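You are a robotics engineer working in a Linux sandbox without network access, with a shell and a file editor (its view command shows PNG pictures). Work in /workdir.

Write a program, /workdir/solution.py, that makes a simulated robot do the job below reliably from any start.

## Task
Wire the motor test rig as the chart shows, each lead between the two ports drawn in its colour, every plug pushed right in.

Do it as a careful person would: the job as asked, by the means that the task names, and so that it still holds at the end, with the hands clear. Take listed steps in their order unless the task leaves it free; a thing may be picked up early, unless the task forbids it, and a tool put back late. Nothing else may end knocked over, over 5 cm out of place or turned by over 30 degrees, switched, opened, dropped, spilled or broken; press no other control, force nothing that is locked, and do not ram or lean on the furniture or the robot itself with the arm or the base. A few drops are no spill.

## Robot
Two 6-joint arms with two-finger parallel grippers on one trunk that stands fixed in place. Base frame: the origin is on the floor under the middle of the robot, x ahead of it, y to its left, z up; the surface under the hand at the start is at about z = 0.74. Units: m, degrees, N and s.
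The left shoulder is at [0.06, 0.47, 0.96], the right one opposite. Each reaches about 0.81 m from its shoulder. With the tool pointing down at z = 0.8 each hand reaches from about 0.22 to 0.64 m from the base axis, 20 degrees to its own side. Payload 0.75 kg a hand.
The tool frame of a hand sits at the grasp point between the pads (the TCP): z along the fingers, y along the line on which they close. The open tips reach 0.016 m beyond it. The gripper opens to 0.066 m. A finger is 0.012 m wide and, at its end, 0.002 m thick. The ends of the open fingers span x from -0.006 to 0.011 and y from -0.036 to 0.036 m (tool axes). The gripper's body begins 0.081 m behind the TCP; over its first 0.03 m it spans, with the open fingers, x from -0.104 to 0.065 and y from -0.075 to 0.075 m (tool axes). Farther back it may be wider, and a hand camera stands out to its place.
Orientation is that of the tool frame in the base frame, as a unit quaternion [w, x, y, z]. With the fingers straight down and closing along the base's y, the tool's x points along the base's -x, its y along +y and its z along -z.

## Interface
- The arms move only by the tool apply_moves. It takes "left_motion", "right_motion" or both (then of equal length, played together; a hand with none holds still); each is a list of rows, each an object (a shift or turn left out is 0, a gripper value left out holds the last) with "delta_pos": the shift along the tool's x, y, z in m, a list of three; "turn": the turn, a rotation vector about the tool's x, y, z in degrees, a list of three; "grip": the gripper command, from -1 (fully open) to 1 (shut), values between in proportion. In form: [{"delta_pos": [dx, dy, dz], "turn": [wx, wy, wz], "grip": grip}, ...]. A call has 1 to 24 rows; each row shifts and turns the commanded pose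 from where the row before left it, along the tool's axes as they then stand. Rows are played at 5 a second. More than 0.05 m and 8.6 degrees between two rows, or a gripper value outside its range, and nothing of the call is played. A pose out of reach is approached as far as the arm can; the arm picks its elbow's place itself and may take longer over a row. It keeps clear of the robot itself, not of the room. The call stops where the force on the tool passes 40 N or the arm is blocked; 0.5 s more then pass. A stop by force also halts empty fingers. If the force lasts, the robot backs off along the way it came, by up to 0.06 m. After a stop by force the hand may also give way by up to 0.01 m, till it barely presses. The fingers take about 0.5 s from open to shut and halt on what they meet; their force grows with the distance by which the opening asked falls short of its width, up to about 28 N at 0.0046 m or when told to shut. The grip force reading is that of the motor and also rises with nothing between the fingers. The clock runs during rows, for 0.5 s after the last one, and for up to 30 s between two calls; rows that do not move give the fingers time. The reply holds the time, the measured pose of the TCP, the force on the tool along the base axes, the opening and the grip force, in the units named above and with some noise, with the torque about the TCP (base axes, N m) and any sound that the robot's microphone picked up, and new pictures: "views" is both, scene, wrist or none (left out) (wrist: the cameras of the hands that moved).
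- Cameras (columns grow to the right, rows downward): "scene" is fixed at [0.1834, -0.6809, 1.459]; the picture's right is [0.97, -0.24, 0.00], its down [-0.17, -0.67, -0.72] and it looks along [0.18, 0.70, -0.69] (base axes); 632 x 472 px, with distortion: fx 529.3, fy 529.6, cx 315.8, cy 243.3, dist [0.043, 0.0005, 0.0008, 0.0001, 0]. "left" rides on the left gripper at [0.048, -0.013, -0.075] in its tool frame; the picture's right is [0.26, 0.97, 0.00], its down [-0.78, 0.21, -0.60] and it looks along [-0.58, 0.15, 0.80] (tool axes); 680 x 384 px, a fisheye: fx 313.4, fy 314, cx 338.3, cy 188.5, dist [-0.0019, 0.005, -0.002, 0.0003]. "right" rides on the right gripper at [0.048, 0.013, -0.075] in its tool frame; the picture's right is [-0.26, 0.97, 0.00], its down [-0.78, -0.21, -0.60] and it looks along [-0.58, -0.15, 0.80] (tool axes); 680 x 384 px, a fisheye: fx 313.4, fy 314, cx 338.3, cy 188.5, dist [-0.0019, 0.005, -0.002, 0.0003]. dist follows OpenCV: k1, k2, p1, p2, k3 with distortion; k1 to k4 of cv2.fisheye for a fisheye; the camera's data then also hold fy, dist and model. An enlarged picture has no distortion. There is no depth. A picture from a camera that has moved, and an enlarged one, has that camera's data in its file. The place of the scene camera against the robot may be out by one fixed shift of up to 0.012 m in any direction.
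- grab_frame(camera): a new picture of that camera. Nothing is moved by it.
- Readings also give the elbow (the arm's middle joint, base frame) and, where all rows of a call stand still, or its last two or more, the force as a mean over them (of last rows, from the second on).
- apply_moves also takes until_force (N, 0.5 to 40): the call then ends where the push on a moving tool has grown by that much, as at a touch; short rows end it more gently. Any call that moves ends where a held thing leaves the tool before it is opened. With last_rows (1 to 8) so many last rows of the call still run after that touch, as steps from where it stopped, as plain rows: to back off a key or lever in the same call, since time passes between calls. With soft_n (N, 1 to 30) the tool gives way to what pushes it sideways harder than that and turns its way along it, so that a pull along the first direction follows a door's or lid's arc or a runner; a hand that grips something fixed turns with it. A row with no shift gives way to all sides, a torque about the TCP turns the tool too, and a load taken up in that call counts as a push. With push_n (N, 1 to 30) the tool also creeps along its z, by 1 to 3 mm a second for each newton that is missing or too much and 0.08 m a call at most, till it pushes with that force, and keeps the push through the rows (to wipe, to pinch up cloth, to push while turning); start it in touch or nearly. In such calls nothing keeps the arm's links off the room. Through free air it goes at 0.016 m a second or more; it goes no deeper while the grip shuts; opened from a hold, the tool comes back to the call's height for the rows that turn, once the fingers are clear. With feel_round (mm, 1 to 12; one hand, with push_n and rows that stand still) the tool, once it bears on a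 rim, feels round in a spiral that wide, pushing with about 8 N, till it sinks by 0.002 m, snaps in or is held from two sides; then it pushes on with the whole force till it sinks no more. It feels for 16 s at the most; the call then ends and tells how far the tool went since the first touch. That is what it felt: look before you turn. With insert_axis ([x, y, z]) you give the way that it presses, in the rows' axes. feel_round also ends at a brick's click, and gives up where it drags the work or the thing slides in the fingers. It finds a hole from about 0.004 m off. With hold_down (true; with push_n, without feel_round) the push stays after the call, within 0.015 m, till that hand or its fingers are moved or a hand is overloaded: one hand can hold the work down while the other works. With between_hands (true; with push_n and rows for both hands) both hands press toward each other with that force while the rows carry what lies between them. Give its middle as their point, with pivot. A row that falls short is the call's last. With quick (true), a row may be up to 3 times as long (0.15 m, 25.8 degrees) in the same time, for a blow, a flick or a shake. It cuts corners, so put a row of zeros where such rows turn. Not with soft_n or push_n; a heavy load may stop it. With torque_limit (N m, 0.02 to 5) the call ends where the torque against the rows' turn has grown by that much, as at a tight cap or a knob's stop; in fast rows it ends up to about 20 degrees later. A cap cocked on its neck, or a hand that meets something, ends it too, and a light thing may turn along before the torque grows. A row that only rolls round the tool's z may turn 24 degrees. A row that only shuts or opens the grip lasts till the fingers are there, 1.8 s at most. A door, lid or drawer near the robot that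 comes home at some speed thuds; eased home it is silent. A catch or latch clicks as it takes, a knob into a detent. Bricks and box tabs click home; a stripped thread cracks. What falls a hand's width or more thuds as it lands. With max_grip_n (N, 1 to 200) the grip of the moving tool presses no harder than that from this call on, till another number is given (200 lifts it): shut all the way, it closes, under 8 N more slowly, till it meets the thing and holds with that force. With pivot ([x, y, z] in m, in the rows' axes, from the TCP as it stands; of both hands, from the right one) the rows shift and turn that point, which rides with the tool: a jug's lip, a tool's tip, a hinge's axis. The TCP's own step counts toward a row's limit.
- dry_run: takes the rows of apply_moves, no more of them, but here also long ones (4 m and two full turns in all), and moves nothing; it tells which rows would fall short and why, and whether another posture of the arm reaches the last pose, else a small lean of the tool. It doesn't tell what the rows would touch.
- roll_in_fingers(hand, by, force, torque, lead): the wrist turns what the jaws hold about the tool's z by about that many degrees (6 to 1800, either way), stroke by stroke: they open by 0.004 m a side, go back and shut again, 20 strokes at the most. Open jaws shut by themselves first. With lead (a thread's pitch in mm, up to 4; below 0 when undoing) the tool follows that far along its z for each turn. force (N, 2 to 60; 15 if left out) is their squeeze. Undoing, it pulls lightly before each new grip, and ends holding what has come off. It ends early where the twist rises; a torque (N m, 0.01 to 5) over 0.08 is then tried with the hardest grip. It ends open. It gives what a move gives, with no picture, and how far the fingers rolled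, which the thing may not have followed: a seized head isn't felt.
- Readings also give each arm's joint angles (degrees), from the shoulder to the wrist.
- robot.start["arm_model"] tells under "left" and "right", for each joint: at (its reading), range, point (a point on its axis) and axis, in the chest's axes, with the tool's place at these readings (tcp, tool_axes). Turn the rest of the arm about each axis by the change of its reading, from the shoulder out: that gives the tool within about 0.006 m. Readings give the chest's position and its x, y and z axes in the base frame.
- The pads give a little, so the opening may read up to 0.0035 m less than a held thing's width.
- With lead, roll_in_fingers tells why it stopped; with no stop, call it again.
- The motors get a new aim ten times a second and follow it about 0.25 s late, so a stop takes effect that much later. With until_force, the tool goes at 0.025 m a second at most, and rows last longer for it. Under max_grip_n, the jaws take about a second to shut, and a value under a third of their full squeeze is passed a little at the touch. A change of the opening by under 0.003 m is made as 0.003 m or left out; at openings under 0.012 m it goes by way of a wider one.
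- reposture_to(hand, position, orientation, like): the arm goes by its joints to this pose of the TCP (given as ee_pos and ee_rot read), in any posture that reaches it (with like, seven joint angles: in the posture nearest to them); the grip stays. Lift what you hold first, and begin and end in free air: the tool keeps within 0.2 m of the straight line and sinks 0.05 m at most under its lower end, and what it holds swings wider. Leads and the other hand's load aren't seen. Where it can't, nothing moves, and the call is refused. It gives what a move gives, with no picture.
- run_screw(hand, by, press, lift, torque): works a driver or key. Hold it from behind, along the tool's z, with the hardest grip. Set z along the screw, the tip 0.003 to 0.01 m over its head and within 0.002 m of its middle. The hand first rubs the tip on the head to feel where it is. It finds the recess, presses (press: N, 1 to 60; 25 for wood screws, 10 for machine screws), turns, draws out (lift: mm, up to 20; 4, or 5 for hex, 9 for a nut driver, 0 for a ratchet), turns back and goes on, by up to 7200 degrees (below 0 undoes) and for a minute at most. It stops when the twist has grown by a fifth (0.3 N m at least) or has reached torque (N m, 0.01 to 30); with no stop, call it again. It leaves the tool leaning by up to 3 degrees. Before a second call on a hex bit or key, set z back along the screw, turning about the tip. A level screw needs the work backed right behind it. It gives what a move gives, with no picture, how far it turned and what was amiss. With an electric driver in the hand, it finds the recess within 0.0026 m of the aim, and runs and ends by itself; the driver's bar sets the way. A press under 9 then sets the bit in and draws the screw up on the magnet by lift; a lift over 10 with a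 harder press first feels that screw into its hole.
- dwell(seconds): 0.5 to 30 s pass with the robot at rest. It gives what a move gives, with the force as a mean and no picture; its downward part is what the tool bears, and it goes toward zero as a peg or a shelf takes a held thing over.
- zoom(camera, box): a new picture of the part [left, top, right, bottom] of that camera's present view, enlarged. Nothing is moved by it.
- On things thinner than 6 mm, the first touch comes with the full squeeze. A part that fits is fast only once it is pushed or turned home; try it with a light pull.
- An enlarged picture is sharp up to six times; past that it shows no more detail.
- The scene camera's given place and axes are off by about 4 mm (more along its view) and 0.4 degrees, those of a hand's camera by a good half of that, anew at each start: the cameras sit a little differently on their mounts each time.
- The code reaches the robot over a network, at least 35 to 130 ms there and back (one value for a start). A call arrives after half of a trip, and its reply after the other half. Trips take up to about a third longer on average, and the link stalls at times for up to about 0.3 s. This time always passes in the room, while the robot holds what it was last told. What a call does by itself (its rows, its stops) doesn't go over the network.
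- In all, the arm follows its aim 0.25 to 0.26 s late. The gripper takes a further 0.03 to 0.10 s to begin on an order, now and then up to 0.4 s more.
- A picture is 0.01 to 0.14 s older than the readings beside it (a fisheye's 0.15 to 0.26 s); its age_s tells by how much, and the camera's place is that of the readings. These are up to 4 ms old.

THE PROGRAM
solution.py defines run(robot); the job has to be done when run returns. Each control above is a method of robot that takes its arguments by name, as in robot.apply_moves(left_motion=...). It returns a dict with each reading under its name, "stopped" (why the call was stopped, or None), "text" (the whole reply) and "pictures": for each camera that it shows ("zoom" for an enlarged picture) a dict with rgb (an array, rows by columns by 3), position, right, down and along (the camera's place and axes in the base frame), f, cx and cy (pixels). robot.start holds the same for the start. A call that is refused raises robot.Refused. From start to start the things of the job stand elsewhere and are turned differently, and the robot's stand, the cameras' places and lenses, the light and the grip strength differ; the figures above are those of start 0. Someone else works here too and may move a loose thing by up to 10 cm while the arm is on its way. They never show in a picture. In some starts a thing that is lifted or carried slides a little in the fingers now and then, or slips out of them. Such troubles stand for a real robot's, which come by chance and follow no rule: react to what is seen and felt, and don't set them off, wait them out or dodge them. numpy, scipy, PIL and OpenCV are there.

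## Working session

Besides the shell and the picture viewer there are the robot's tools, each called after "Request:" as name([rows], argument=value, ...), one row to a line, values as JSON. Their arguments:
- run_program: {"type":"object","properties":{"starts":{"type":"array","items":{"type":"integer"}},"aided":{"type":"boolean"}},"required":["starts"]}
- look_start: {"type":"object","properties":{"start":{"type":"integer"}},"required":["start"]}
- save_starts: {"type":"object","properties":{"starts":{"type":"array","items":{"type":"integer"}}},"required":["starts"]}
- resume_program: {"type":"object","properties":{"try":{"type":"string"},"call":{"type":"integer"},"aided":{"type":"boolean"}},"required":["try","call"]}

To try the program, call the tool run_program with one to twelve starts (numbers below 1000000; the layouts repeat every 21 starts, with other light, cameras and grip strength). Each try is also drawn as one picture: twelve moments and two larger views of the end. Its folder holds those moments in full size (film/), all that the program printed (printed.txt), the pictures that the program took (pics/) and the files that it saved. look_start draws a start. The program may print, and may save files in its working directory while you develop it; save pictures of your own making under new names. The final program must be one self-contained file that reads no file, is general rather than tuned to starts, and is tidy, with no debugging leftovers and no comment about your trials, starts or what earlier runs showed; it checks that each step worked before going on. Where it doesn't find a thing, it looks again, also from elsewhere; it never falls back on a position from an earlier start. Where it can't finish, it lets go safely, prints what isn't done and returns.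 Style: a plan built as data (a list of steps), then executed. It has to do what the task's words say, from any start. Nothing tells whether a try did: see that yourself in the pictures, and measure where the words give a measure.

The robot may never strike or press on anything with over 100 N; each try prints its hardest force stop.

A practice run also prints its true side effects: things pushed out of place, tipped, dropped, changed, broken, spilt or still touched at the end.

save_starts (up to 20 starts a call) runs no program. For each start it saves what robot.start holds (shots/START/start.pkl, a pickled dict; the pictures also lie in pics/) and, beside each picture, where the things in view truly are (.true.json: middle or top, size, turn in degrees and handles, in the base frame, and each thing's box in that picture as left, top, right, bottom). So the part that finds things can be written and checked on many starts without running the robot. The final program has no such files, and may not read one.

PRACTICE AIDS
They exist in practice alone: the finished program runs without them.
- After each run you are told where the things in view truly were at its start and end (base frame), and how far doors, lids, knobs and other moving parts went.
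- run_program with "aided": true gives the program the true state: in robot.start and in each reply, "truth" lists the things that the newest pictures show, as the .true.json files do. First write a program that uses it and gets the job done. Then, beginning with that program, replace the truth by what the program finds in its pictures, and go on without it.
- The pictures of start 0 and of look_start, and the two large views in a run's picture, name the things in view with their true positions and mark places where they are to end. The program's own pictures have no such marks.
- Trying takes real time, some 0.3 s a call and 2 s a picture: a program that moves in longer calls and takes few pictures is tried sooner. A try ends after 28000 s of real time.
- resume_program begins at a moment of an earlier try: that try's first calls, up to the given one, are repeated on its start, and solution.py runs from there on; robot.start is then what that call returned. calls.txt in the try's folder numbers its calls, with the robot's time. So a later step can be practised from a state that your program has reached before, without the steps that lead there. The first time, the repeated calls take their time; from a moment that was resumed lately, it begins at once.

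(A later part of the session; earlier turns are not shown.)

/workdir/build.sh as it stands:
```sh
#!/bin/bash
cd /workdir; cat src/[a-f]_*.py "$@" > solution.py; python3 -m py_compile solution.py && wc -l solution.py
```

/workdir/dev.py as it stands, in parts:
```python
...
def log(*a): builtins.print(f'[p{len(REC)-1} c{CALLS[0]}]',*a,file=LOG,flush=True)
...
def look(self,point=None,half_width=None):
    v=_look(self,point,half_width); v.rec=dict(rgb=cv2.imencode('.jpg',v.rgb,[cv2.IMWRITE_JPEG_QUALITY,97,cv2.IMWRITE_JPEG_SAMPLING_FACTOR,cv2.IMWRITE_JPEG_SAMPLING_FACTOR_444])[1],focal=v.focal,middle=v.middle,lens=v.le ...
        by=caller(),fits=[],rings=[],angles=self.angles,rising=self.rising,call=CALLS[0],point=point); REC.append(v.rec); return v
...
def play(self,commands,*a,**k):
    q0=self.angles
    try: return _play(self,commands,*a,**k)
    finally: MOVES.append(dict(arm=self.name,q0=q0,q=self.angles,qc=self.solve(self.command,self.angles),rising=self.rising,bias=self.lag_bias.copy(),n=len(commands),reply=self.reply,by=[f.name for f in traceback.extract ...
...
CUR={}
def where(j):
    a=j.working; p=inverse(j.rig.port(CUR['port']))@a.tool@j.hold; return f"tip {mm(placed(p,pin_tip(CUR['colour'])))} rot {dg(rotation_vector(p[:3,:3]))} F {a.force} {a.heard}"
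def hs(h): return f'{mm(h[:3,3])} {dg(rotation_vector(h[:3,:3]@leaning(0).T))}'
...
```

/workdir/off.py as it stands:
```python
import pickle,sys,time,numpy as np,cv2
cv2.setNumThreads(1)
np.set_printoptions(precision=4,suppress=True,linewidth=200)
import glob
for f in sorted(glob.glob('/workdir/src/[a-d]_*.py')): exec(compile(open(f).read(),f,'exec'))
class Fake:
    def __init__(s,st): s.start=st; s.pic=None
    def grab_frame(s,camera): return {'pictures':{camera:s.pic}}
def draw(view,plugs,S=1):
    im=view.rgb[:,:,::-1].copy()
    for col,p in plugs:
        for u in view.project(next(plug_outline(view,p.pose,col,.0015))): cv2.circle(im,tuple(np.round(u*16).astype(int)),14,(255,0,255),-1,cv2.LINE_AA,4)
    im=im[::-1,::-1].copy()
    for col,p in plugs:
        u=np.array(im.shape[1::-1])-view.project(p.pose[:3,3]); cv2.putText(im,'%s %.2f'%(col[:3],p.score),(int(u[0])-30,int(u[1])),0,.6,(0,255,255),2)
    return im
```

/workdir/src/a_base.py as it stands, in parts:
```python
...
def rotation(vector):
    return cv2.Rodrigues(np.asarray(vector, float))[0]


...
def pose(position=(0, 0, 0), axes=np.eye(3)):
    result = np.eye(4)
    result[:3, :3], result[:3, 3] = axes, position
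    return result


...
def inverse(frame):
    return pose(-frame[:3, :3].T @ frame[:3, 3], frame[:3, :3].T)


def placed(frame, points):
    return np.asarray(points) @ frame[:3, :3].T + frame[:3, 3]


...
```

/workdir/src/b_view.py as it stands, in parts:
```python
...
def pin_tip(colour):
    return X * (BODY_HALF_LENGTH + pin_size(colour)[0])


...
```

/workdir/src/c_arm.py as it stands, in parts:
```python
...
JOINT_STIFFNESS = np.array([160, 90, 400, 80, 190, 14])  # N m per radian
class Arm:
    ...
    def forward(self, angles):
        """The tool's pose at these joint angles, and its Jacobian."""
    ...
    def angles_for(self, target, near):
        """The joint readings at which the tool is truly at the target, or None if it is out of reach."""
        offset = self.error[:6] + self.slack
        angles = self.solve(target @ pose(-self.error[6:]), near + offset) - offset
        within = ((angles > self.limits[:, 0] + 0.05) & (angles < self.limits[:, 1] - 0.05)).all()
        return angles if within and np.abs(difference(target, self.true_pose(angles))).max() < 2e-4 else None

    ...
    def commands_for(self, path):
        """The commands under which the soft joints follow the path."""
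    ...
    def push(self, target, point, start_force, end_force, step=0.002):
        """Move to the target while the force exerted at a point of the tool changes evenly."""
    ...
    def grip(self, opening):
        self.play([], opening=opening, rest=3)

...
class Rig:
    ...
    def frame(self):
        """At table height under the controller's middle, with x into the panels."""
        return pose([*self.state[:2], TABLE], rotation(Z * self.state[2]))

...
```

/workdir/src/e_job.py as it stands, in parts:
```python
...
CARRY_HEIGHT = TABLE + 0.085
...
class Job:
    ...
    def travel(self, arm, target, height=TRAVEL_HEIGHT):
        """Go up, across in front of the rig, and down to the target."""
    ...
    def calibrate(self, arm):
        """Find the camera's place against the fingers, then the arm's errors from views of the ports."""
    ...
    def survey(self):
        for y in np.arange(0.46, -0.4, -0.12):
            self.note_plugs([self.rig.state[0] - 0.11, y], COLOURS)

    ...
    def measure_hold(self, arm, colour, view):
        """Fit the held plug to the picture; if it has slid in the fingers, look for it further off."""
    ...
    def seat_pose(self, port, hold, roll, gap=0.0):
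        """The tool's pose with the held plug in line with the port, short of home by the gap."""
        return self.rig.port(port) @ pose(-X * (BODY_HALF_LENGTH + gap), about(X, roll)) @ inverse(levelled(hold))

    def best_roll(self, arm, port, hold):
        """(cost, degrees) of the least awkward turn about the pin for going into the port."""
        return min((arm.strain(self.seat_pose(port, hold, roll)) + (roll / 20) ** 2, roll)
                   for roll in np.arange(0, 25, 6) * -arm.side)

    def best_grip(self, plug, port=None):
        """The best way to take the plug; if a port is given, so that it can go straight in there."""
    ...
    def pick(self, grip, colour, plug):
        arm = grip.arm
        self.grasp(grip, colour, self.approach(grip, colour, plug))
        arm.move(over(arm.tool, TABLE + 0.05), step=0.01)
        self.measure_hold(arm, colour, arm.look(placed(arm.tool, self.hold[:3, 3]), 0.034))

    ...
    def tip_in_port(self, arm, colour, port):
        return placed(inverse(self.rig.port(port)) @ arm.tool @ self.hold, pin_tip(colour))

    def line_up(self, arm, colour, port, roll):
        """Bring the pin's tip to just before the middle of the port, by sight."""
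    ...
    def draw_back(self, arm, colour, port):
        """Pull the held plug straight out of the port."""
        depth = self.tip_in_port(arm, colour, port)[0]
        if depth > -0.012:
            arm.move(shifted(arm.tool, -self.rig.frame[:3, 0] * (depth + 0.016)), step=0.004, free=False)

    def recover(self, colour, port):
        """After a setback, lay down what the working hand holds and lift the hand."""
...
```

```bash
cd /workdir && wc -l runs/010_*/log.txt; grep -v "push 0\|push 3" runs/010_start0/log.txt | cut -c1-165 | head -120
```

```text
  350 runs/010_start0/log.txt
  425 runs/010_start3/log.txt
  775 total
[p4 c11] cal right [ 0.  -0.1 -0.1  3.3 -0.1  2. ] [ 0.7  0.6 -0.6] [ 0.4763 -0.0186  0.0122]
[p9 c22] cal left [-1.1 -0.6  0.7  2.2  0.9  0.3] [-0.1  1.   0.2] [ 0.4808 -0.0264  0.0053]
[p10 c24] chart {'red': (0, 3), 'black': (1, 4), 'white': (2, 5), 'yellow': (6, 9), 'blue': (7, 11), 'green': (8, 10)}
[p18 c41] red [378.5 269.9 744.5] 16; [363.3 321.9 744.9] 17;
[p18 c41] black [381.1  48.  744.4] -21; [382.6  98.4 744.2] -17;
[p18 c41] white [ 402.6 -226.7  745.2] -25; [ 426.9 -178.   745.1] -25;
[p18 c41] yellow [401.2 162.6 745.4] 2; [420.5 215.5 744.9] 0;
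[p18 c41] green [384.9 -97.  744.7] -14; [399.4 -45.3 744.4] -15;
[p18 c41] blue [ 371.9 -339.1  744.8] -13; [ 384.6 -287.6  744.6] -14;
[p18 c41] === connect white 2
[p18 c41] relay
[p19 c43] pick right 20 0 0.0 [ 426.9 -178.   745.1] -25
[p22 c52]  hold [ 2.9 -0.2 14.8] [ 0.1 20.1 -0.2] 0.0109 0.85
[p22 c52] lay_down [346.8  15.  746. ] 0
[p22 c57] pick left 20 0 0.0 [346.8  15.  746. ] 0
[p23 c60] !! THROTTLE OUT: the white plug has moved
[p23 c60] pick left 20 0 0.2 [351.4  21.7 745.5] 38
[p26 c71]  hold [ 1.1  0.2 14. ] [-0.2 21.5  0.1] 0.0109 0.76
[p29 c78]  lined tip [-4.1  0.7 -0.7] rot [-0.2  0.1  0.1] F [-5.  5.  1.]  [ 1.   0.2 14. ] [-0.3 21.3 -0.2] 0.86 [2]
[p29 c80]   push 15 tip [14.2  1.   0.7] rot [-0.1  0.3 -0. ] F [-16.   3.  -4.] snap
[p29 c84] === connect white 5
[p29 c84] pick right 25 0 0.3 [ 402.6 -226.7  745.2] -25
[p30 c87] !! CONTROLLER IN: the white plug is not where it was seen
[p30 c87] search white
[p31 c89] found [ 381.4 -150.8  745. ] -75;
[p31 c89] pick right 25 0 0.3 [ 381.4 -150.8  745. ] -75
[p34 c98]  hold [ 3.  -0.2 15. ] [ 0.  29.1  0.1] 0.0109 0.84
[p37 c105]  lined tip [-3.4 -0.7  0.6] rot [6.1 0.2 0.2] F [ -6. -10.   1.]  [ 3.1 -0.2 15. ] [ 0.2 29.   0.3] 0.81 [5]
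[p37 c107]   push 15 tip [14.9 -0.4 -1.1] rot [ 6.6  0.1 -0.3] F [-19.  -7.  -3.] snap
[p37 c111] === connect green 10
[p37 c111] pick right 20 0 0.0 [384.9 -97.  744.7] -14
[p40 c121]  hold [ 1.9 -0.3 13.2] [ 0.2 19.3  0.7] 0.0109 0.81
[p44 c130]  lined tip [-2.   0.6  0.4] rot [ 0.3 -0.2  0.3] F [ 6.  5. -4.]  [ 2.  -0.3 12.9] [ 0.5 19.5  0.4] 0.83 [10]
[p44 c132]   push 15 tip [12.  -0.5 -0.6] rot [ 0.5  0.7 -0. ] F [-20.  -2.  -3.] 
[p44 c133]   push 21 tip [12.5 -0.5 -0.5] rot [ 0.5  0.6 -0.2] F [-26.  -2.  -4.] 
[p44 c134]   push 27 tip [13.6 -0.5 -0.2] rot [ 0.8  0.5 -0.6] F [-27.   0.  -9.] 
[p46 c140]  lined tip [-7.2  0.6  0.2] rot [0.5 0.5 0.3] F [2. 0. 3.]  [ 2.1 -0.3 13.2] [ 0.2 23.  -0.6] 0.82 [10]
[p46 c142]   push 15 tip [12.7 -0.2 -1. ] rot [0.2 0.4 0.1] F [-23.  -5.  -4.] 
[p46 c143]   push 21 tip [16.5  0.1  0.1] rot [ 0.6 -0.  -0.2] F [-22.  -3.  -9.] snap
[p46 c147] === connect green 8
[p46 c147] pick right 20 0 0.0 [399.4 -45.3 744.4] -15
[p47 c149] !! CONTROLLER C: the green plug has moved
[p47 c149] pick right 20 0 0.0 [405.5 -47.6 744. ] 46
[p50 c158]  hold [ 1.2 -0.3 13.8] [ 0.2 19.6 -0.1] 0.0109 0.75
[p52 c163]  lined tip [-6.7  0.5 -0.3] rot [0.5 0.2 0.3] F [-6. -6.  0.]  [ 1.2 -0.3 13.8] [ 0.4 19.6 -0.4] 0.76 [8]
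[p52 c165]   push 15 tip [11.8  0.1 -1.3] rot [ 0.1  0.7 -0.3] F [-20.  -2.  -2.] 
[p52 c166]   push 21 tip [16.6  0.3 -0.7] rot [ 0.8  0.2 -0.2] F [-22.  -3.  -6.] snap
[p52 c170] === connect yellow 9
[p52 c170] relay
[p53 c173] pick left 20 0 0.0 [401.2 162.6 745.4] 2
[p56 c182]  hold [ 1.2  0.2 14.1] [-0.1 20.2  0. ] 0.0109 0.82
[p56 c182] lay_down [271.7   0.  746. ] 0
[p56 c187] pick right 20 0 0.0 [271.7   0.  746. ] 0
[p57 c190] !! MOTOR U: the yellow plug has moved
[p57 c190] pick right 20 0 0.1 [285.   -4.8 743.3] -41
[p58 c192] !! MOTOR U: the yellow plug has moved
[p58 c192] pick right 20 0 0.0 [285.   -5.5 743.1] 140
[p59 c195] !! MOTOR U: the yellow plug has moved
[p59 c195] pick right 20 0 0.1 [283.6  -4.1 743. ] -41
[p62 c207]  hold [ 2.5 -0.3 15.5] [ 0.2 19.2 -0. ] 0.0109 0.88
[p64 c212]  lined tip [-6.  -0.3  0.1] rot [ 0.6  0.2 -0.5] F [-5. -4.  2.]  [ 2.5 -0.3 15.2] [ 0.3 19.4  0.1] 0.86 [9]
[p64 c214]   push 15 tip [10.4 -0.4 -0.6] rot [-0.1  0.6  0.1] F [-24.  -6.  -3.] 
[p64 c215]   push 21 tip [11.3 -0.  -0.5] rot [ 0.2  0.7 -0.2] F [-30.  -5.  -6.] 
[p64 c216]   push 27 tip [11.8 -0.1 -0.2] rot [ 0.2  0.6 -0.3] F [-32.  -3.  -4.] 
[p70 c230]  lined tip [-3.2 -0.1  0. ] rot [0.  0.2 0.3] F [-0. -0.  1.]  [ 2.9 -0.2 15.3] [-0.1 22.1 -0.4] 0.86 [9]
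[p70 c232]   push 15 tip [12.4  0.2 -0.2] rot [-0.3  0.4  0.4] F [-24.  -5.  -5.] 
[p70 c233]   push 21 tip [12.9  0.3 -0.1] rot [-0.1  0.6  0.1] F [-30.  -7.  -6.] 
[p70 c234]   push 27 tip [13.1  0.4 -0. ] rot [ 0.   0.6 -0. ] F [-34.  -6.  -7.] 
[p78 c252]  lined tip [-3.8  0.1  0. ] rot [ 0.   0.2 -0.1] F [-5. -5.  0.]  [ 3.2 -0.2 15.3] [-0.2 23.3 -0.3] 0.85 [9]
[p78 c254]   push 15 tip [11.8 -0.4 -0.8] rot [-0.3  0.7 -0.2] F [-21.  -4.  -4.] 
[p78 c255]   push 21 tip [12.7 -0.1 -0.9] rot [-0.3  0.7  0.1] F [-27.  -3.  -4.] 
[p78 c256]   push 27 tip [13.1  0.  -0.8] rot [-0.2  0.7  0.1] F [-31.  -0.  -7.] 
[p78 c258] !! MOTOR U: the yellow plug does not go into MOTOR U
[p78 c258] lay_down [ 351.5 -189.1  746. ] 0
[p78 c263] pick right 20 0 0.0 [ 351.5 -189.1  746. ] 0
[p79 c265] !! MOTOR U: the yellow plug has moved
[p79 c265] pick right 20 0 0.0 [ 354.3 -188.1  744.6] 156
[p80 c268] !! MOTOR U: the yellow plug has moved
[p80 c268] pick right 20 0 0.0 [ 352.4 -189.   744.9] -23
[p81 c271] !! MOTOR U: the yellow plug has moved
[p81 c271] pick right 20 0 0.0 [ 353.7 -189.1  743.6] 157
[p82 c274] !! MOTOR U: the yellow plug has moved
[p82 c274] pick right 20 0 0.0 [ 352.4 -188.9  745. ] -23
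[p83 c277] !! MOTOR U: the yellow plug has moved
[p83 c277] pick right 20 0 0.0 [ 354.6 -189.2  744.3] 157
[p84 c280] !! MOTOR U: the yellow plug has moved
[p84 c280] pick right 20 0 0.0 [ 352.8 -188.7  745.2] -23
[p85 c283] !! MOTOR U: the yellow plug has moved
[p85 c283] !! Not done: the yellow plug is not in MOTOR U
[p85 c283] === connect yellow 6
[p85 c283] pick left 25 0 1.4 [420.5 215.5 744.9] 0
[p86 c286] !! CONTROLLER A: the yellow plug is not where it was seen
[p86 c286] pick right 20 0 0.1 [ 354.6 -189.   744.4] 157
[p87 c290] !! CONTROLLER A: the yellow plug has moved
[p87 c290] pick right 20 0 0.1 [ 352.8 -188.7  745.3] -23
[p88 c293] !! CONTROLLER A: the yellow plug has moved
[p88 c293] pick right 20 0 0.1 [ 354.  -189.3  744.6] 157
[p89 c296] !! CONTROLLER A: the yellow plug has moved
[p89 c296] pick right 20 0 0.1 [ 352.3 -188.8  744.5] -23
[p90 c299] !! CONTROLLER A: the yellow plug has moved
[p90 c299] pick right 20 0 0.1 [ 354.2 -189.2  744.5] 157
[p91 c302] !! CONTROLLER A: the yellow plug has moved
[p91 c302] pick right 20 0 0.1 [ 352.8 -188.6  745.5] -23
[p92 c305] !! CONTROLLER A: the yellow plug has moved
[p92 c305] pick right 20 0 0.1 [ 353.8 -189.2  744.6] 157
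[p93 c308] !! CONTROLLER A: the yellow plug has moved
[p93 c308] pick right 20 0 0.1 [ 352.5 -188.3  744.6] -23
[p94 c311] !! CONTROLLER A: the yellow plug has moved
[p94 c311] pick right 20 0 0.1 [ 354.7 -189.2  744.1] 157
[p95 c314] !! CONTROLLER A: the yellow plug has moved
[p95 c314] pick right 20 0 0.1 [ 353.1 -188.8  745.3] -23
[p96 c317] !! CONTROLLER A: the yellow plug has moved
[p96 c317] pick right 20 0 0.1 [ 354.  -189.1  744.7] 157
[p97 c320] !! CONTROLLER A: the yellow plug has moved
[p97 c320] !! Not done: the yellow plug is not in CONTROLLER A
[p97 c320] === connect black 1
[p97 c320] pick left 20 0 0.0 [382.6  98.4 744.2] -17
[p98 c324] !! SUPPLY -: the black plug has moved
[p98 c324] pick left 20 0 0.0 [388.1  93.7 743.6] 59
[p101 c335]  hold [ 3.2  0.3 13. ] [ 0.  20.  -0.2] 0.0109 0.85
```

View /workdir/runs/010_start0/film.png

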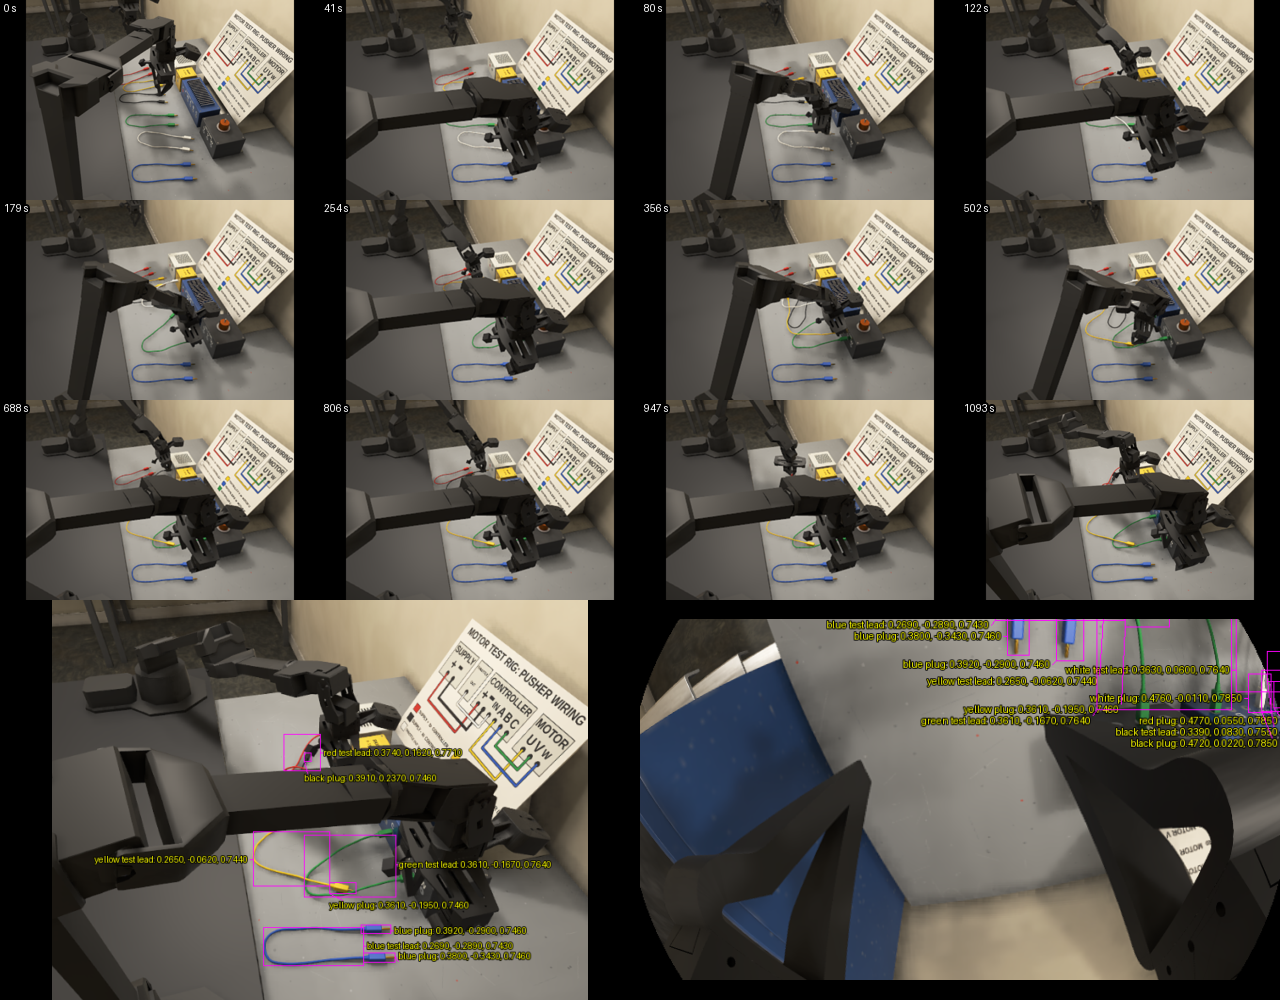

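```bash
cd /workdir && for s in 0 3; do echo start $s; grep "===\|push 15\|push 2\|lined" runs/010_start$s/log.txt | awk '/===/{printf "\n%s %s:",$5,$6} /lined/{printf " |"} /push/{gsub(/[][]/," "); printf " %s>%s(%s)%s",$4,$6,$14,$17}'; echo; done; grep -n "stopped\|heard" runs/010_start*/log.txt | cut -c1-210 | awk 'NR<=12||/passed/'
```

```text
start 0

white 2: | 15>14.2(-16.)snap
white 5: | 15>14.9(-19.)snap
green 10: | 15>12.(-20.) 21>12.5(-26.) 27>13.6(-27.) | 15>12.7(-23.) 21>16.5(-22.)snap
green 8: | 15>11.8(-20.) 21>16.6(-22.)snap
yellow 9: | 15>10.4(-24.) 21>11.3(-30.) 27>11.8(-32.) | 15>12.4(-24.) 21>12.9(-30.) 27>13.1(-34.) | 15>11.8(-21.) 21>12.7(-27.) 27>13.1(-31.)
yellow 6:
black 1: | 15>12.(-24.) 21>12.5(-29.) 27>12.9(-35.) | | | 15>12.7(-27.) 21>13.3(-25.) 27>14.8(-24.) | 15>12.2(-22.) 21>13.(-31.) 27>13.5(-35.) | 15>12.6(-20.) 21>13.4(-23.) 27>14.(-29.) | 15>11.4(-21.) 21>12.3(-28.) 27>12.9(-32.) | 15>11.3(-23.) 21>12.(-28.) 27>12.4(-32.) | 15>12.6(-20.) 21>13.3(-27.) 27>13.7(-31.) | 15>12.6(-22.) 21>13.1(-26.) 27>14.1(-31.) | 15>12.2(-25.) 21>12.7(-26.) 27>13.1(-32.) | 15>12.3(-18.) 21>13.6(-26.) 27>13.9(-28.) | 15>12.6(-24.) 21>14.(-26.) 27>14.4(-33.)
black 4: | 15>13.(-18.) 21>14.5(-21.) 27>15.7(-12.)
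red 3: | 15>13.8(-21.) 21>16.4(-21.) 27>18.3(-27.)snap
red 0: | 15>11.(-26.) 21>13.(-26.)
blue 7:
blue 11:
start 3

green 10: | 15>13.2(-22.) 21>17.3(-17.)snap
green 8: | | 15>16.5(-18.)snap
yellow 9: | 15>13.1(-25.) 21>15.(-27.) 27>17.4(-31.)snap
yellow 6: | 15>17.1(-27.) 21>17.2(-24.) 27>17.3(-30.) | 15>14.7(-29.) 21>14.9(-34.) 27>16.6(-38.)
black 1: | | 15>12.3(-24.) 21>12.7(-23.) 27>13.(-27.) | 15>12.6(-20.) 21>13.7(-23.) 27>14.9(-25.) | 15>12.7(-21.) 21>13.3(-24.) 27>13.7(-27.) | 15>11.3(-20.) 21>12.2(-28.) 27>12.7(-35.) | 15>12.4(-19.) 21>13.5(-24.) 27>13.9(-27.) | | | | 15>13.1(-14.) 21>13.6(-23.) 27>13.9(-30.) | 15>13.(-19.) 21>13.6(-21.) 27>14.1(-26.) | 15>12.(-20.) 21>12.6(-27.) 27>12.8(-31.) | 15>13.(-22.) 21>13.4(-26.) 27>13.7(-27.) | 15>12.(-20.) 21>12.5(-25.) 27>13.1(-28.) | 15>12.8(-22.) 21>13.3(-20.) 27>13.9(-27.) | 15>12.9(-20.) 21>13.3(-23.) 27>13.9(-25.) | 15>12.3(-22.) 21>12.9(-24.) 27>13.3(-25.) | 15>11.9(-21.) 21>13.1(-26.) 27>13.3(-33.)
black 4: | 15>14.1(-22.) 21>14.9(-21.) 27>18.(-18.)snap
red 3: | 15>11.4(-22.) 21>12.(-33.) 27>15.9(-33.) | 15>11.4(-26.) 21>14.3(-26.) 27>18.1(-29.) | 15>8.8(-34.) | 15>13.6(-28.) 21>14.1(-16.) 27>15.9(-15.) | 15>13.7(-23.) 21>17.8(-17.)snap
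red 0:
white 2: | 15>11.1(-22.) 21>13.9(-20.) 27>15.5(-21.)snap
white 5: | 15>11.3(-23.) 21>15.5(-25.)snap
blue 7: | 15>15.4(-17.) 21>18.1(-16.)snap
blue 11: | 15>12.5(-20.) 21>13.6(-24.) 27>18.1(-27.)snap
runs/010_start0/log.txt:159:[p132 c425] !! SUPPLY -: the left arm was stopped: stopped in row 6 (left hand): the force on the tool passed its limit at 40 N (the readings are from after the stop); the commanded 
runs/010_start0/log.txt:251:[p183 c629] !! CONTROLLER -: the left arm was stopped: stopped in row 6 (left hand): the force on the tool passed its limit at 40 N (the readings are from after the stop); the comman
runs/010_start0/log.txt:252:[p183 c630] !! Not done: the left arm was stopped: stopped in row 5 (left hand): the force on the tool passed its limit at 40 N (the readings are from after the stop); the commanded 
runs/010_start0/log.txt:255:[p183 c631] !! CONTROLLER +: the left arm was stopped: stopped in row 5 (left hand): the force on the tool passed its limit at 41 N (the readings are from after the stop); the comman
runs/010_start0/log.txt:273:[p197 c684] !! SUPPLY +: the left arm was stopped: stopped in row 5 (left hand): the held thing left the tool; the commanded pose is now the measured one
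runs/010_start3/log.txt:70:[p61 c206] !! CONTROLLER A: the left arm was stopped: stopped in row 5 (left hand): the force on the tool passed its limit at 108 N (the readings are from after the stop); the command
runs/010_start3/log.txt:256:[p227 c743] !! CONTROLLER +: the left arm was stopped: stopped in row 4 (left hand): the force on the tool passed its limit at 40 N (the readings are from after the stop); the comman
runs/010_start3/log.txt:276:[p244 c799] !! CONTROLLER +: the left arm was stopped: stopped in row 5 (left hand): the force on the tool passed its limit at 40 N (the readings are from after the stop); the comman
runs/010_start3/log.txt:287:[p250 c826] heard pop
runs/010_start3/log.txt:300:[p264 c863] !! SUPPLY +: the left arm was stopped: stopped in row 6 (left hand): the force on the tool passed its limit at 40 N (the readings are from after the stop); the commanded 
```

```bash
cd /workdir && sed -n '56,76p' runs/010_start3/log.txt | cut -c1-170; sed -n '243,250p;268,275p' runs/010_start0/log.txt | cut -c1-170; python3 rec.py 010_start3 4 .5 56:63
```

```text
[p54 c175] !! CONTROLLER A: the yellow plug has moved
[p54 c175] pick left 20 8 1.3 [424.5 239.5 745.2] -114
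[p57 c186]  hold [ 3.   0.3 15.1] [-0.  19.2  0.6] 0.0108 0.51
[p59 c191]  lined tip [-8.9 -0.2 -0.6] rot [-5.7  0.1  0. ] F [-9.  9.  1.]  [ 3.1  0.3 15. ] [ 0.  19.7  1.1] 0.52 [6]
[p59 c192]   push 3 tip [ 6.1 -0.6  0.6] rot [-6.2  0.2  0.3] F [-6.  0.  4.] 
[p59 c193]   push 15 tip [17.1  3.   3.2] rot [-6.1  0.1  0.3] F [-27.  12.  -1.] 
[p59 c194]   push 21 tip [17.2  1.8  3.6] rot [-6.2  0.2  0.2] F [-24.   3.   2.] 
[p59 c195]   push 27 tip [17.3  1.8  3.5] rot [-6.2  0.2 -0.1] F [-30.   3.  -0.] 
[p59 c196]   push 0 tip [16.8  2.   1.6] rot [-6.2  0.4 -0.2] F [-4.  4.  7.] 
[p61 c201]  lined tip [-5.6  0.3  0.3] rot [-6.3 -0.2  0.3] F [ 7. -8. -3.]  [ 4.  -0.2 12.2] [-0.  28.5 -0. ] 0.52 [6]
[p61 c202]   push 3 tip [9.2 2.4 1.6] rot [-6.5 -0.1  0.7] F [-10.   7.   2.] 
[p61 c203]   push 15 tip [14.7  3.8  1.9] rot [-5.9  0.4  0.3] F [-29.  14.   3.] 
[p61 c204]   push 21 tip [14.9  3.9  1.9] rot [-5.8  0.4  0.4] F [-34.  16.   2.] 
[p61 c205]   push 27 tip [16.6  4.1  3.4] rot [-5.7  0.3  0.4] F [-38.  14.   2.] 
[p61 c206] !! CONTROLLER A: the left arm was stopped: stopped in row 5 (left hand): the force on the tool passed its limit at 108 N (the readings are from after the stop)
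[p61 c207] lay_down [399.8  52.6 746. ] 0
[p61 c212] pick left 25 0 0.2 [399.8  52.6 746. ] 0
[p63 c219] !! CONTROLLER A: the fingers closed to 15.3 mm on the yellow plug
[p63 c222] search yellow
[p64 c224] found [407.9  52.9 745.4] -5;
[p64 c224] pick left 25 0 0.2 [407.9  52.9 745.4] -5
[p175 c601] pick left 20 0 0.2 [355.4 227.3 744.2] 22
[p178 c612]  hold [ 2.4  0.4 15.1] [-0.3 18.7 -0.8] 0.0109 0.81
[p183 c623]  lined tip [-2.3  0.1  0.2] rot [-7.4  0.   0.2] F [-2.  2.  3.]  [ 2.6  0.4 14.8] [-1.5 18.7 -0.4] 0.74 [4]
[p183 c624]   push 3 tip [ 5.3  0.1 -0.5] rot [-7.1  0.2 -0.3] F [-9.  8.  0.] 
[p183 c625]   push 15 tip [13.   0.8 -0.4] rot [-7.   0.6  0. ] F [-18.   4.  -1.] 
[p183 c626]   push 21 tip [14.5  0.8 -0.5] rot [-7.3  0.6  0.4] F [-21.   0.  -3.] 
[p183 c627]   push 27 tip [15.7  1.  -0.1] rot [-7.5  0.2  0.2] F [-12. -15. -12.] 
[p183 c628]   push 0 tip [15.8  0.4 -0.2] rot [-7.5  0.2  0.1] F [ 5. -6. -6.] 
[p193 c671]  hold [ 4.5  0.2 23.3] [ 0.9 19.5  2.4] 0.0109 0.84
[p197 c680]  lined tip [-3.5 -0.4 -0.1] rot [ 0.6 -0.1 -0. ] F [ 1. -1. -5.]  [ 4.9  0.1 22.5] [ 0.9 19.4  2.1] 0.86 [0]
[p197 c681]   push 3 tip [ 5.7  0.2 -1.3] rot [ 0.8  0.2 -0.1] F [-9.  4.  3.] 
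[p197 c682]   push 15 tip [11. -0.  0.] rot [0.9 0.7 0.1] F [-26.   3.   2.] 
[p197 c683]   push 21 tip [13.  -0.1  0.7] rot [ 0.6  0.4 -0. ] F [-26.   2.   0.] 
[p197 c684] !! SUPPLY +: the left arm was stopped: stopped in row 5 (left hand): the held thing left the tool; the commanded pose is now the measured one
[p197 c687] search red
[p233 c761] !! SUPPLY +: no loose red plug is seen
```

View /workdir/v/a.png

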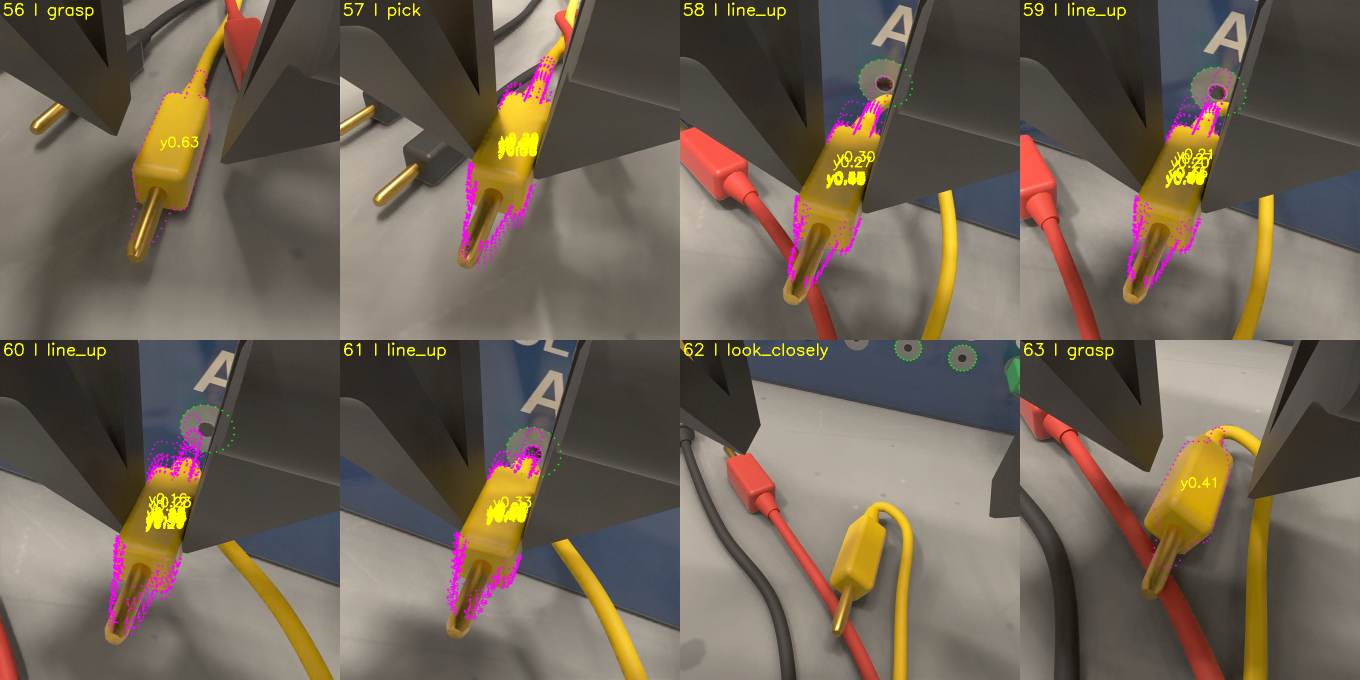

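```bash
cd /workdir && cat > exp.py <<'E'
def wiggle(job,arm,colour,port,roll,force,cone,side,n=16):
    axis=job.rig.frame[:3,0]; tip=placed(job.hold,pin_tip(colour)); gap=max(0,.016-job.tip_in_port(arm,colour,port)[0]-.002)
    seat=job.seat_pose(port,job.hold,roll,gap); P=job.rig.port(port)@pose(X*.005)
    path=[];q=arm.angles;F=[]
    for k in range(n):
        t=2*np.pi*k/8; w=min(1,(k+1)/2,(n-1-k)/2)
        T=P@pose(axes=rotation(np.radians(cone)*w*(Y*np.cos(t)+Z*np.sin(t))))@inverse(P)@seat
        q=arm.angles_for(T,q); path.append(q); F.append(axis*force+side*w*(Y*np.cos(t)+Z*np.sin(t)))
    cmds=arm.commands_for(path)
    for c,q,f in zip(cmds,path,F):
        tool,J=arm.forward(q+arm.error[:6]); c+=J.T@np.r_[f,np.cross(tool[:3,:3]@tip,f)]/JOINT_STIFFNESS
    arm.play(cmds)
def _run(robot):
    job=Job(robot); rig=job.rig
    for arm in job.arms[::-1]: job.calibrate(arm)
    job.survey(); k=0
    for colour,port in (('black',1),('blue',11),('red',0),('green',10)):
      CUR.update(job=job,colour=colour,port=port); log('===',colour,port)
      try:
        plug=min(job.loose[colour],key=lambda p:job.best_grip(p,port).cost); grip=job.best_grip(plug,port); arm=grip.arm
        if grip.cost>4: continue
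        job.pick(grip,colour,plug); roll=job.best_roll(arm,port,job.hold)[1]; axis=rig.frame[:3,0]
        job.travel(arm,job.seat_pose(port,job.hold,roll,.038),CARRY_HEIGHT)
        for trial in range(4):
            mode='ABCD'[k%4]; k+=1
            job.line_up(arm,colour,port,roll); tip=placed(job.hold,pin_tip(colour))
            arm.push(job.seat_pose(port,job.hold,roll,.009),tip,0*axis,3*axis)
            if job.tip_in_port(arm,colour,port)[0]>.0035:
                arm.push(job.seat_pose(port,job.hold,roll,.003),tip,3*axis,8*axis); f=8
                for f in (8,12,16,20,24) if not arm.heard else ():
                    if mode=='A': wiggle(job,arm,colour,port,roll,f,1.5,0)
                    if mode=='B': wiggle(job,arm,colour,port,roll,f,0,7)
                    if mode=='C': wiggle(job,arm,colour,port,roll,f,3,0)
                    if mode=='D':
                        arm.push(job.seat_pose(port,job.hold,roll,.003),tip,(f-4)*axis,f*axis)
                        if not arm.heard:
                            v=arm.look(placed(arm.tool@job.hold,.008*X),.036); h=job.hold; job.measure_hold(arm,colour,v); log('   seen',hs(job.hold)); job.hold=h
                    log('  w',mode,f,where(job))
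                    if arm.heard: break
                log('RESULT',colour,mode,f,arm.heard)
                arm.push(arm.tool,tip,f*axis,0*axis)
                v=arm.look(placed(arm.tool@job.hold,.008*X),.036); job.measure_hold(arm,colour,v); log('   after',hs(job.hold),where(job))
                for f in (6,14,22):
                    if job.tip_in_port(arm,colour,port)[0]>.006: arm.push(job.seat_pose(port,job.hold,roll,.008),tip,-(f-6)*axis,-f*axis)
            job.draw_back(arm,colour,port)
        k+=1
        job.recover(colour,port)
      except Setback as e:
        log('SETBACK',e); job.recover(colour,port)
E
./build.sh dev.py exp.py
```

```text
1459 solution.py
```

Request:
run_program(starts=[0,3])

```text
start 0: the program ran to its end; ended at 553 s after 375 calls; force stops 1, the hardest at 40 N; side effects: none; picture: runs/011_start0/film.png
truly, at the start (base frame, m): red test lead middle [0.265, 0.265, 0.743]; red plug middle [0.374, 0.322, 0.746], turned -74.0 degrees; red plug middle [0.388, 0.27, 0.746], turned -75.0 degrees; black test lead middle [0.275, 0.103, 0.743]; black plug middle [0.391, 0.096, 0.746], turned -107.0 degrees; black plug middle [0.388, 0.043, 0.746], turned -112.0 degrees; white test lead middle [0.313, -0.156, 0.743]; white plug middle [0.432, -0.182, 0.746], turned -115.0 degrees; white plug middle [0.409, -0.231, 0.746], turned -115.0 degrees; yellow test lead middle [0.301, 0.19, 0.743]; yellow plug middle [0.43, 0.214, 0.746], turned -90.0 degrees; yellow plug middle [0.411, 0.162, 0.746], turned -89.0 degrees; blue test lead middle [0.269, -0.289, 0.743]; blue plug middle [0.392, -0.29, 0.746], turned -103.0 degrees; blue plug middle [0.38, -0.343, 0.746], turned -103.0 degrees; green test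 lead middle [0.283, -0.044, 0.743]
truly, at the end (base frame, m): red test lead middle [0.267, 0.324, 0.743]; red plug middle [0.402, 0.355, 0.746], turned -86.0 degrees; red plug middle [0.368, 0.269, 0.746], turned -96.0 degrees; black test lead middle [0.264, 0.144, 0.744]; black plug middle [0.366, 0.229, 0.746], turned -76.0 degrees; black plug middle [0.388, 0.055, 0.746], turned -118.0 degrees; white test lead middle [0.347, -0.181, 0.743]; white plug middle [0.463, -0.189, 0.746], turned -110.0 degrees; white plug middle [0.458, -0.241, 0.746], turned -110.0 degrees; yellow test lead middle [0.293, 0.183, 0.743]; yellow plug middle [0.417, 0.214, 0.746], turned -85.0 degrees; yellow plug middle [0.408, 0.162, 0.746], turned -87.0 degrees; blue test lead middle [0.256, -0.31, 0.743]; blue plug middle [0.359, -0.255, 0.746], turned -86.0 degrees; blue plug middle [0.389, -0.357, 0.746], turned -101.0 degrees; green test lead middle [0.268, -0.136, 0.743]

start 3: the program ran to its end; ended at 459 s after 311 calls; force stops 0; side effects: none; picture: runs/011_start3/film.png
truly, at the start (base frame, m): red test lead middle [0.294, 0.349, 0.743]; red plug middle [0.394, 0.426, 0.746], turned -66.0 degrees; red plug middle [0.414, 0.366, 0.746], turned -65.0 degrees; black test lead middle [0.343, 0.173, 0.743]; black plug middle [0.456, 0.218, 0.746], turned -80.0 degrees; black plug middle [0.466, 0.165, 0.746], turned -80.0 degrees; white test lead middle [0.361, -0.087, 0.743]; white plug middle [0.467, -0.026, 0.746], turned -73.0 degrees; white plug middle [0.483, -0.077, 0.746], turned -73.0 degrees; yellow test lead middle [0.361, 0.315, 0.744]; yellow plug middle [0.463, 0.323, 0.746], turned -111.0 degrees; yellow plug middle [0.49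, 0.264, 0.746], turned -105.0 degrees; blue test lead middle [0.273, -0.261, 0.743]; blue plug middle [0.359, -0.173, 0.746], turned -57.0 degrees; blue plug middle [0.388, -0.218, 0.746], turned -57.0 degrees; green test lead middle [0.327, 0.083, 0.743]
truly, at the end (base frame, m): red test lead middle [0.291, 0.352, 0.743]; red plug middle [0.391, 0.427, 0.746], turned -72.0 degrees; red plug middle [0.414, 0.365, 0.746], turned -66.0 degrees; black test lead middle [0.342, 0.331, 0.748]; black plug middle [0.448, 0.243, 0.746], turned -134.0 degrees; black plug middle [0.42, 0.322, 0.746], turned -76.0 degrees; white test lead middle [0.361, -0.087, 0.743]; white plug middle [0.467, -0.026, 0.746], turned -73.0 degrees; white plug middle [0.483, -0.077, 0.746], turned -73.0 degrees; yellow test lead middle [0.358, 0.319, 0.744]; yellow plug middle [0.464, 0.323, 0.746], turned -110.0 degrees; yellow plug middle [0.483, 0.268, 0.746], turned -105.0 degrees; blue test lead middle [0.305, -0.208, 0.743]; blue plug middle [0.409, -0.15, 0.746], turned -85.0 degrees; blue plug middle [0.437, -0.263, 0.746], turned -105.0 degrees; green test lead middle [0.317, -0.034, 0.744]
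```

```bash
cd /workdir && for s in 0 3; do echo start $s; grep "===\|RESULT\|SETBACK" runs/011_start$s/log.txt | cut -d']' -f2- | cut -c1-100| tr '\n' ';' | sed 's/RESULT [a-z]*//g'; echo; done; sed -n '9,75p' runs/011_start0/log.txt | grep -v "push [036] \|push 22" | cut -c1-150
```

```text
start 0
 === black 1;  A 12 snap;  B 20 snap;  C 16 snap;  D 24 ; === blue 11;  B 16 snap;  C 12 snap;  D 24 ;  A 16 snap; === red 0;  C 16 snap;  D 24 ;  A 12 snap; SETBACK the left arm was stopped: stopped in row 10 (left hand): the force on the tool passed its l; === green 10;  C 16 snap;  D 24 ;  A 16 snap;  B 16 snap;
start 3
 === black 1;  A 12 snap;  B 16 snap;  C 16 snap;  D 24 ; === blue 11;  B 16 snap;  C 16 snap;  D 24 ;  A 16 snap; === red 0; SETBACK the red plug has moved; === green 10;  C 16 snap;  D 24 ;  A 16 snap;  B 16 snap;
[p17 c39] === black 1
[p17 c39] pick left 20 0 0.0 [380.4 100.8 744.5] -17
[p20 c49]  hold [ 2.8  0.4 12.8] [ 0.  19.5  0. ] 0.0109 0.88
[p23 c56]  lined tip [-3.4  0.4 -0.3] rot [ 0.  -0.1 -0. ] F [-6.  4.  2.]  [ 2.8  0.4 12.9] [ 0.  19.3  0.2] 0.84 [1]
[p23 c58]   push 8 tip [11.9  0.6 -0.1] rot [0.1 0.2 0.2] F [-15.   4.   1.] 
[p23 c59]   w A 8 tip [13.   0.4  0. ] rot [ 0.4  0.2 -0. ] F [-16.   6.  -1.] 
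[p23 c60]   w A 12 tip [17.2  0.7  0.4] rot [-0.1 -0.4  0. ] F [-11.   2.  -7.] snap
[p23 c60] RESULT black A 12 snap
[p24 c62]    after [ 2.9  0.3 12.7] [-0.  19.2  0.7] tip [16.5  0.1  0.3] rot [ 0.3 -0.6 -0.1] F [-7.  4.  4.] 
[p24 c64] heard pop
[p24 c64]   push 14 tip [ 5.4 -0.5 -0.7] rot [-0.3  0.3  0.3] F [6. 1. 5.] pop
[p27 c71]  lined tip [-3.2  0.4 -0.3] rot [-0.1 -0.4  0.1] F [-5.  4.  2.]  [ 2.8  0.4 12.9] [-0.1 18.2 -0.2] 0.85 [1]
[p27 c73]   push 8 tip [11.8  0.4 -0.5] rot [0.1 0.4 0.1] F [-13.   2.   0.] 
[p27 c74]   w B 8 tip [13.1  0.4 -2.4] rot [0.1 0.4 0.2] F [-14.   2.   6.] 
[p27 c75]   w B 12 tip [14.1  0.5 -1.3] rot [-0.2  0.4  0.3] F [-12.  -0. -11.] 
[p27 c76]   w B 16 tip [16.5  0.7  0. ] rot [-0.3  0.2  0.2] F [-12.  -2. -17.] 
[p27 c77]   w B 20 tip [17.4  0.8  0.8] rot [-0.2 -0.2 -0.2] F [ -9.  -5. -15.] snap
[p27 c77] RESULT black B 20 snap
[p28 c79]    after [ 3.5  0.4 12.9] [-0.1 18.6  0.3] tip [16.2 -0.1  0.1] rot [-0.2  0.2 -0.7] F [ 7. -4. -6.] 
[p28 c81] heard pop
[p28 c81]   push 14 tip [-2.4 -5.3 -1.7] rot [ 0.3  0.9 -0.7] F [ 2. -2.  1.] pop
[p31 c88]  lined tip [-3.7  0.5 -0.9] rot [-0.1  0.4  0.1] F [-6.  3.  0.]  [ 3.6  0.4 12.7] [-0.2 19.7  0.1] 0.84 [1]
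[p31 c90]   push 8 tip [11.1  0.8 -0.3] rot [ 0.2  0.3 -0.2] F [-11.   2.  -1.] 
[p31 c91]   w C 8 tip [12.7  0.8 -0.4] rot [-0.   0.3 -0.1] F [-10.   3.  -4.] 
[p31 c92]   w C 12 tip [15.4  0.6  0. ] rot [-0.3 -0.  -0.1] F [-14.   4.  -6.] 
[p31 c93]   w C 16 tip [17.9  0.8  0.6] rot [-0.4 -0.  -0.1] F [-14.   2.  -8.] snap
[p31 c93] RESULT black C 16 snap
[p32 c95]    after [ 4.3  0.4 12.7] [-0.2 20.2  0.3] tip [16.8  0.3 -0.3] rot [-0.3  0.5 -0.5] F [-4.  3.  1.] 
[p32 c97] heard pop
[p32 c97]   push 14 tip [ 5.1 -0.3 -2.6] rot [-0.   0.4  0.1] F [ 2.  5. 11.] pop
[p34 c102]  lined tip [-6.6  0.2  0.4] rot [-0.2 -0.6  0.2] F [-5.  4.  2.]  [ 4.2  0.3 12.8] [-0.1 17.  -0.2] 0.84 [1]
[p34 c104]   push 8 tip [10.8  0.1 -0.8] rot [ 0.1  0.6 -0. ] F [-14.   4.  -2.] 
[p34 c105]   push 8 tip [11.8  0.1 -1.1] rot [-0.   0.4  0.1] F [-10.   0.   2.] 
[p35 c106]    seen [ 3.9  0.4 13.2] [-0.1 18.2 -0.4]
[p35 c106]   w D 8 tip [11.2 -0.2 -1.3] rot [0.  0.4 0.1] F [-10.   0.   2.] 
[p35 c107]   push 12 tip [12.1  0.2 -0.9] rot [-0.2  0.3  0.2] F [ -4.  -8. -10.] 
[p36 c108]    seen [ 4.1  0.4 12.9] [-0.1 18.3 -0.3]
[p36 c108]   w D 12 tip [11.3  0.1 -0.9] rot [-0.1  0.2  0.1] F [ -4.  -8. -10.] 
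[p36 c109]   push 16 tip [12.3 -0.  -0.8] rot [ 0.   0.4 -0.3] F [-20.   2.  -4.] 
[p37 c110]    seen [ 4.1  0.4 12.9] [-0.2 16.9 -0.1]
[p37 c110]   w D 16 tip [11.9  0.1 -1. ] rot [-0.   0.4 -0.2] F [-20.   2.  -4.] 
[p37 c111]   push 20 tip [12.5  0.3 -0.5] rot [-0.2  0.3  0.2] F [-14.  -4. -16.] 
[p38 c112]    seen [ 4.8  0.1 11.3] [-0.2 19.9 -0.1]
[p38 c112]   w D 20 tip [11.9  0.4 -0.6] rot [-0.1  0.3  0.2] F [-14.  -4. -16.] 
[p38 c113]   push 24 tip [12.7  0.5 -0.2] rot [-0.3  0.3  0.1] F [-19.  -3. -16.] 
[p39 c114]    seen [ 4.1  0.4 13. ] [-0.1 17.   0.2]
[p39 c114]   w D 24 tip [12.   0.4 -0.3] rot [-0.2  0.3  0.1] F [-19.  -3. -16.] 
[p39 c114] RESULT black D 24 
[p40 c116]    after [ 4.2  0.4 13. ] [-0.1 17.2  0.2] tip [12.  -0.3 -0.7] rot [-0.2  0.5 -0.1] F [ -4.   4. -10.] 
[p40 c118]   push 14 tip [ 5.5 -0.6 -1. ] rot [-0.3  0.4  0.4] F [1. 3. 3.] 
[p40 c119] lay_down [350.4 227.6 746. ] 0
[p40 c124] === blue 11
[p40 c124] pick right 20 0 0.1 [ 383.7 -286.1  744.4] -13
[p43 c134]  hold [ 2.8 -0.3 13.7] [-0.  18.9 -1. ] 0.0109 0.79
[p45 c139]  lined tip [-5.6 -0.   0.1] rot [0.1 0.2 0. ] F [-6. -4.  2.]  [ 2.9 -0.3 13.4] [ 0.1 19.2 -0.9] 0.82 [11]
```

```bash
cd /workdir && python3 rec.py 010_start0 4 .5 57,58,59,79,80,86,30,98
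```

```text
(no output)
```

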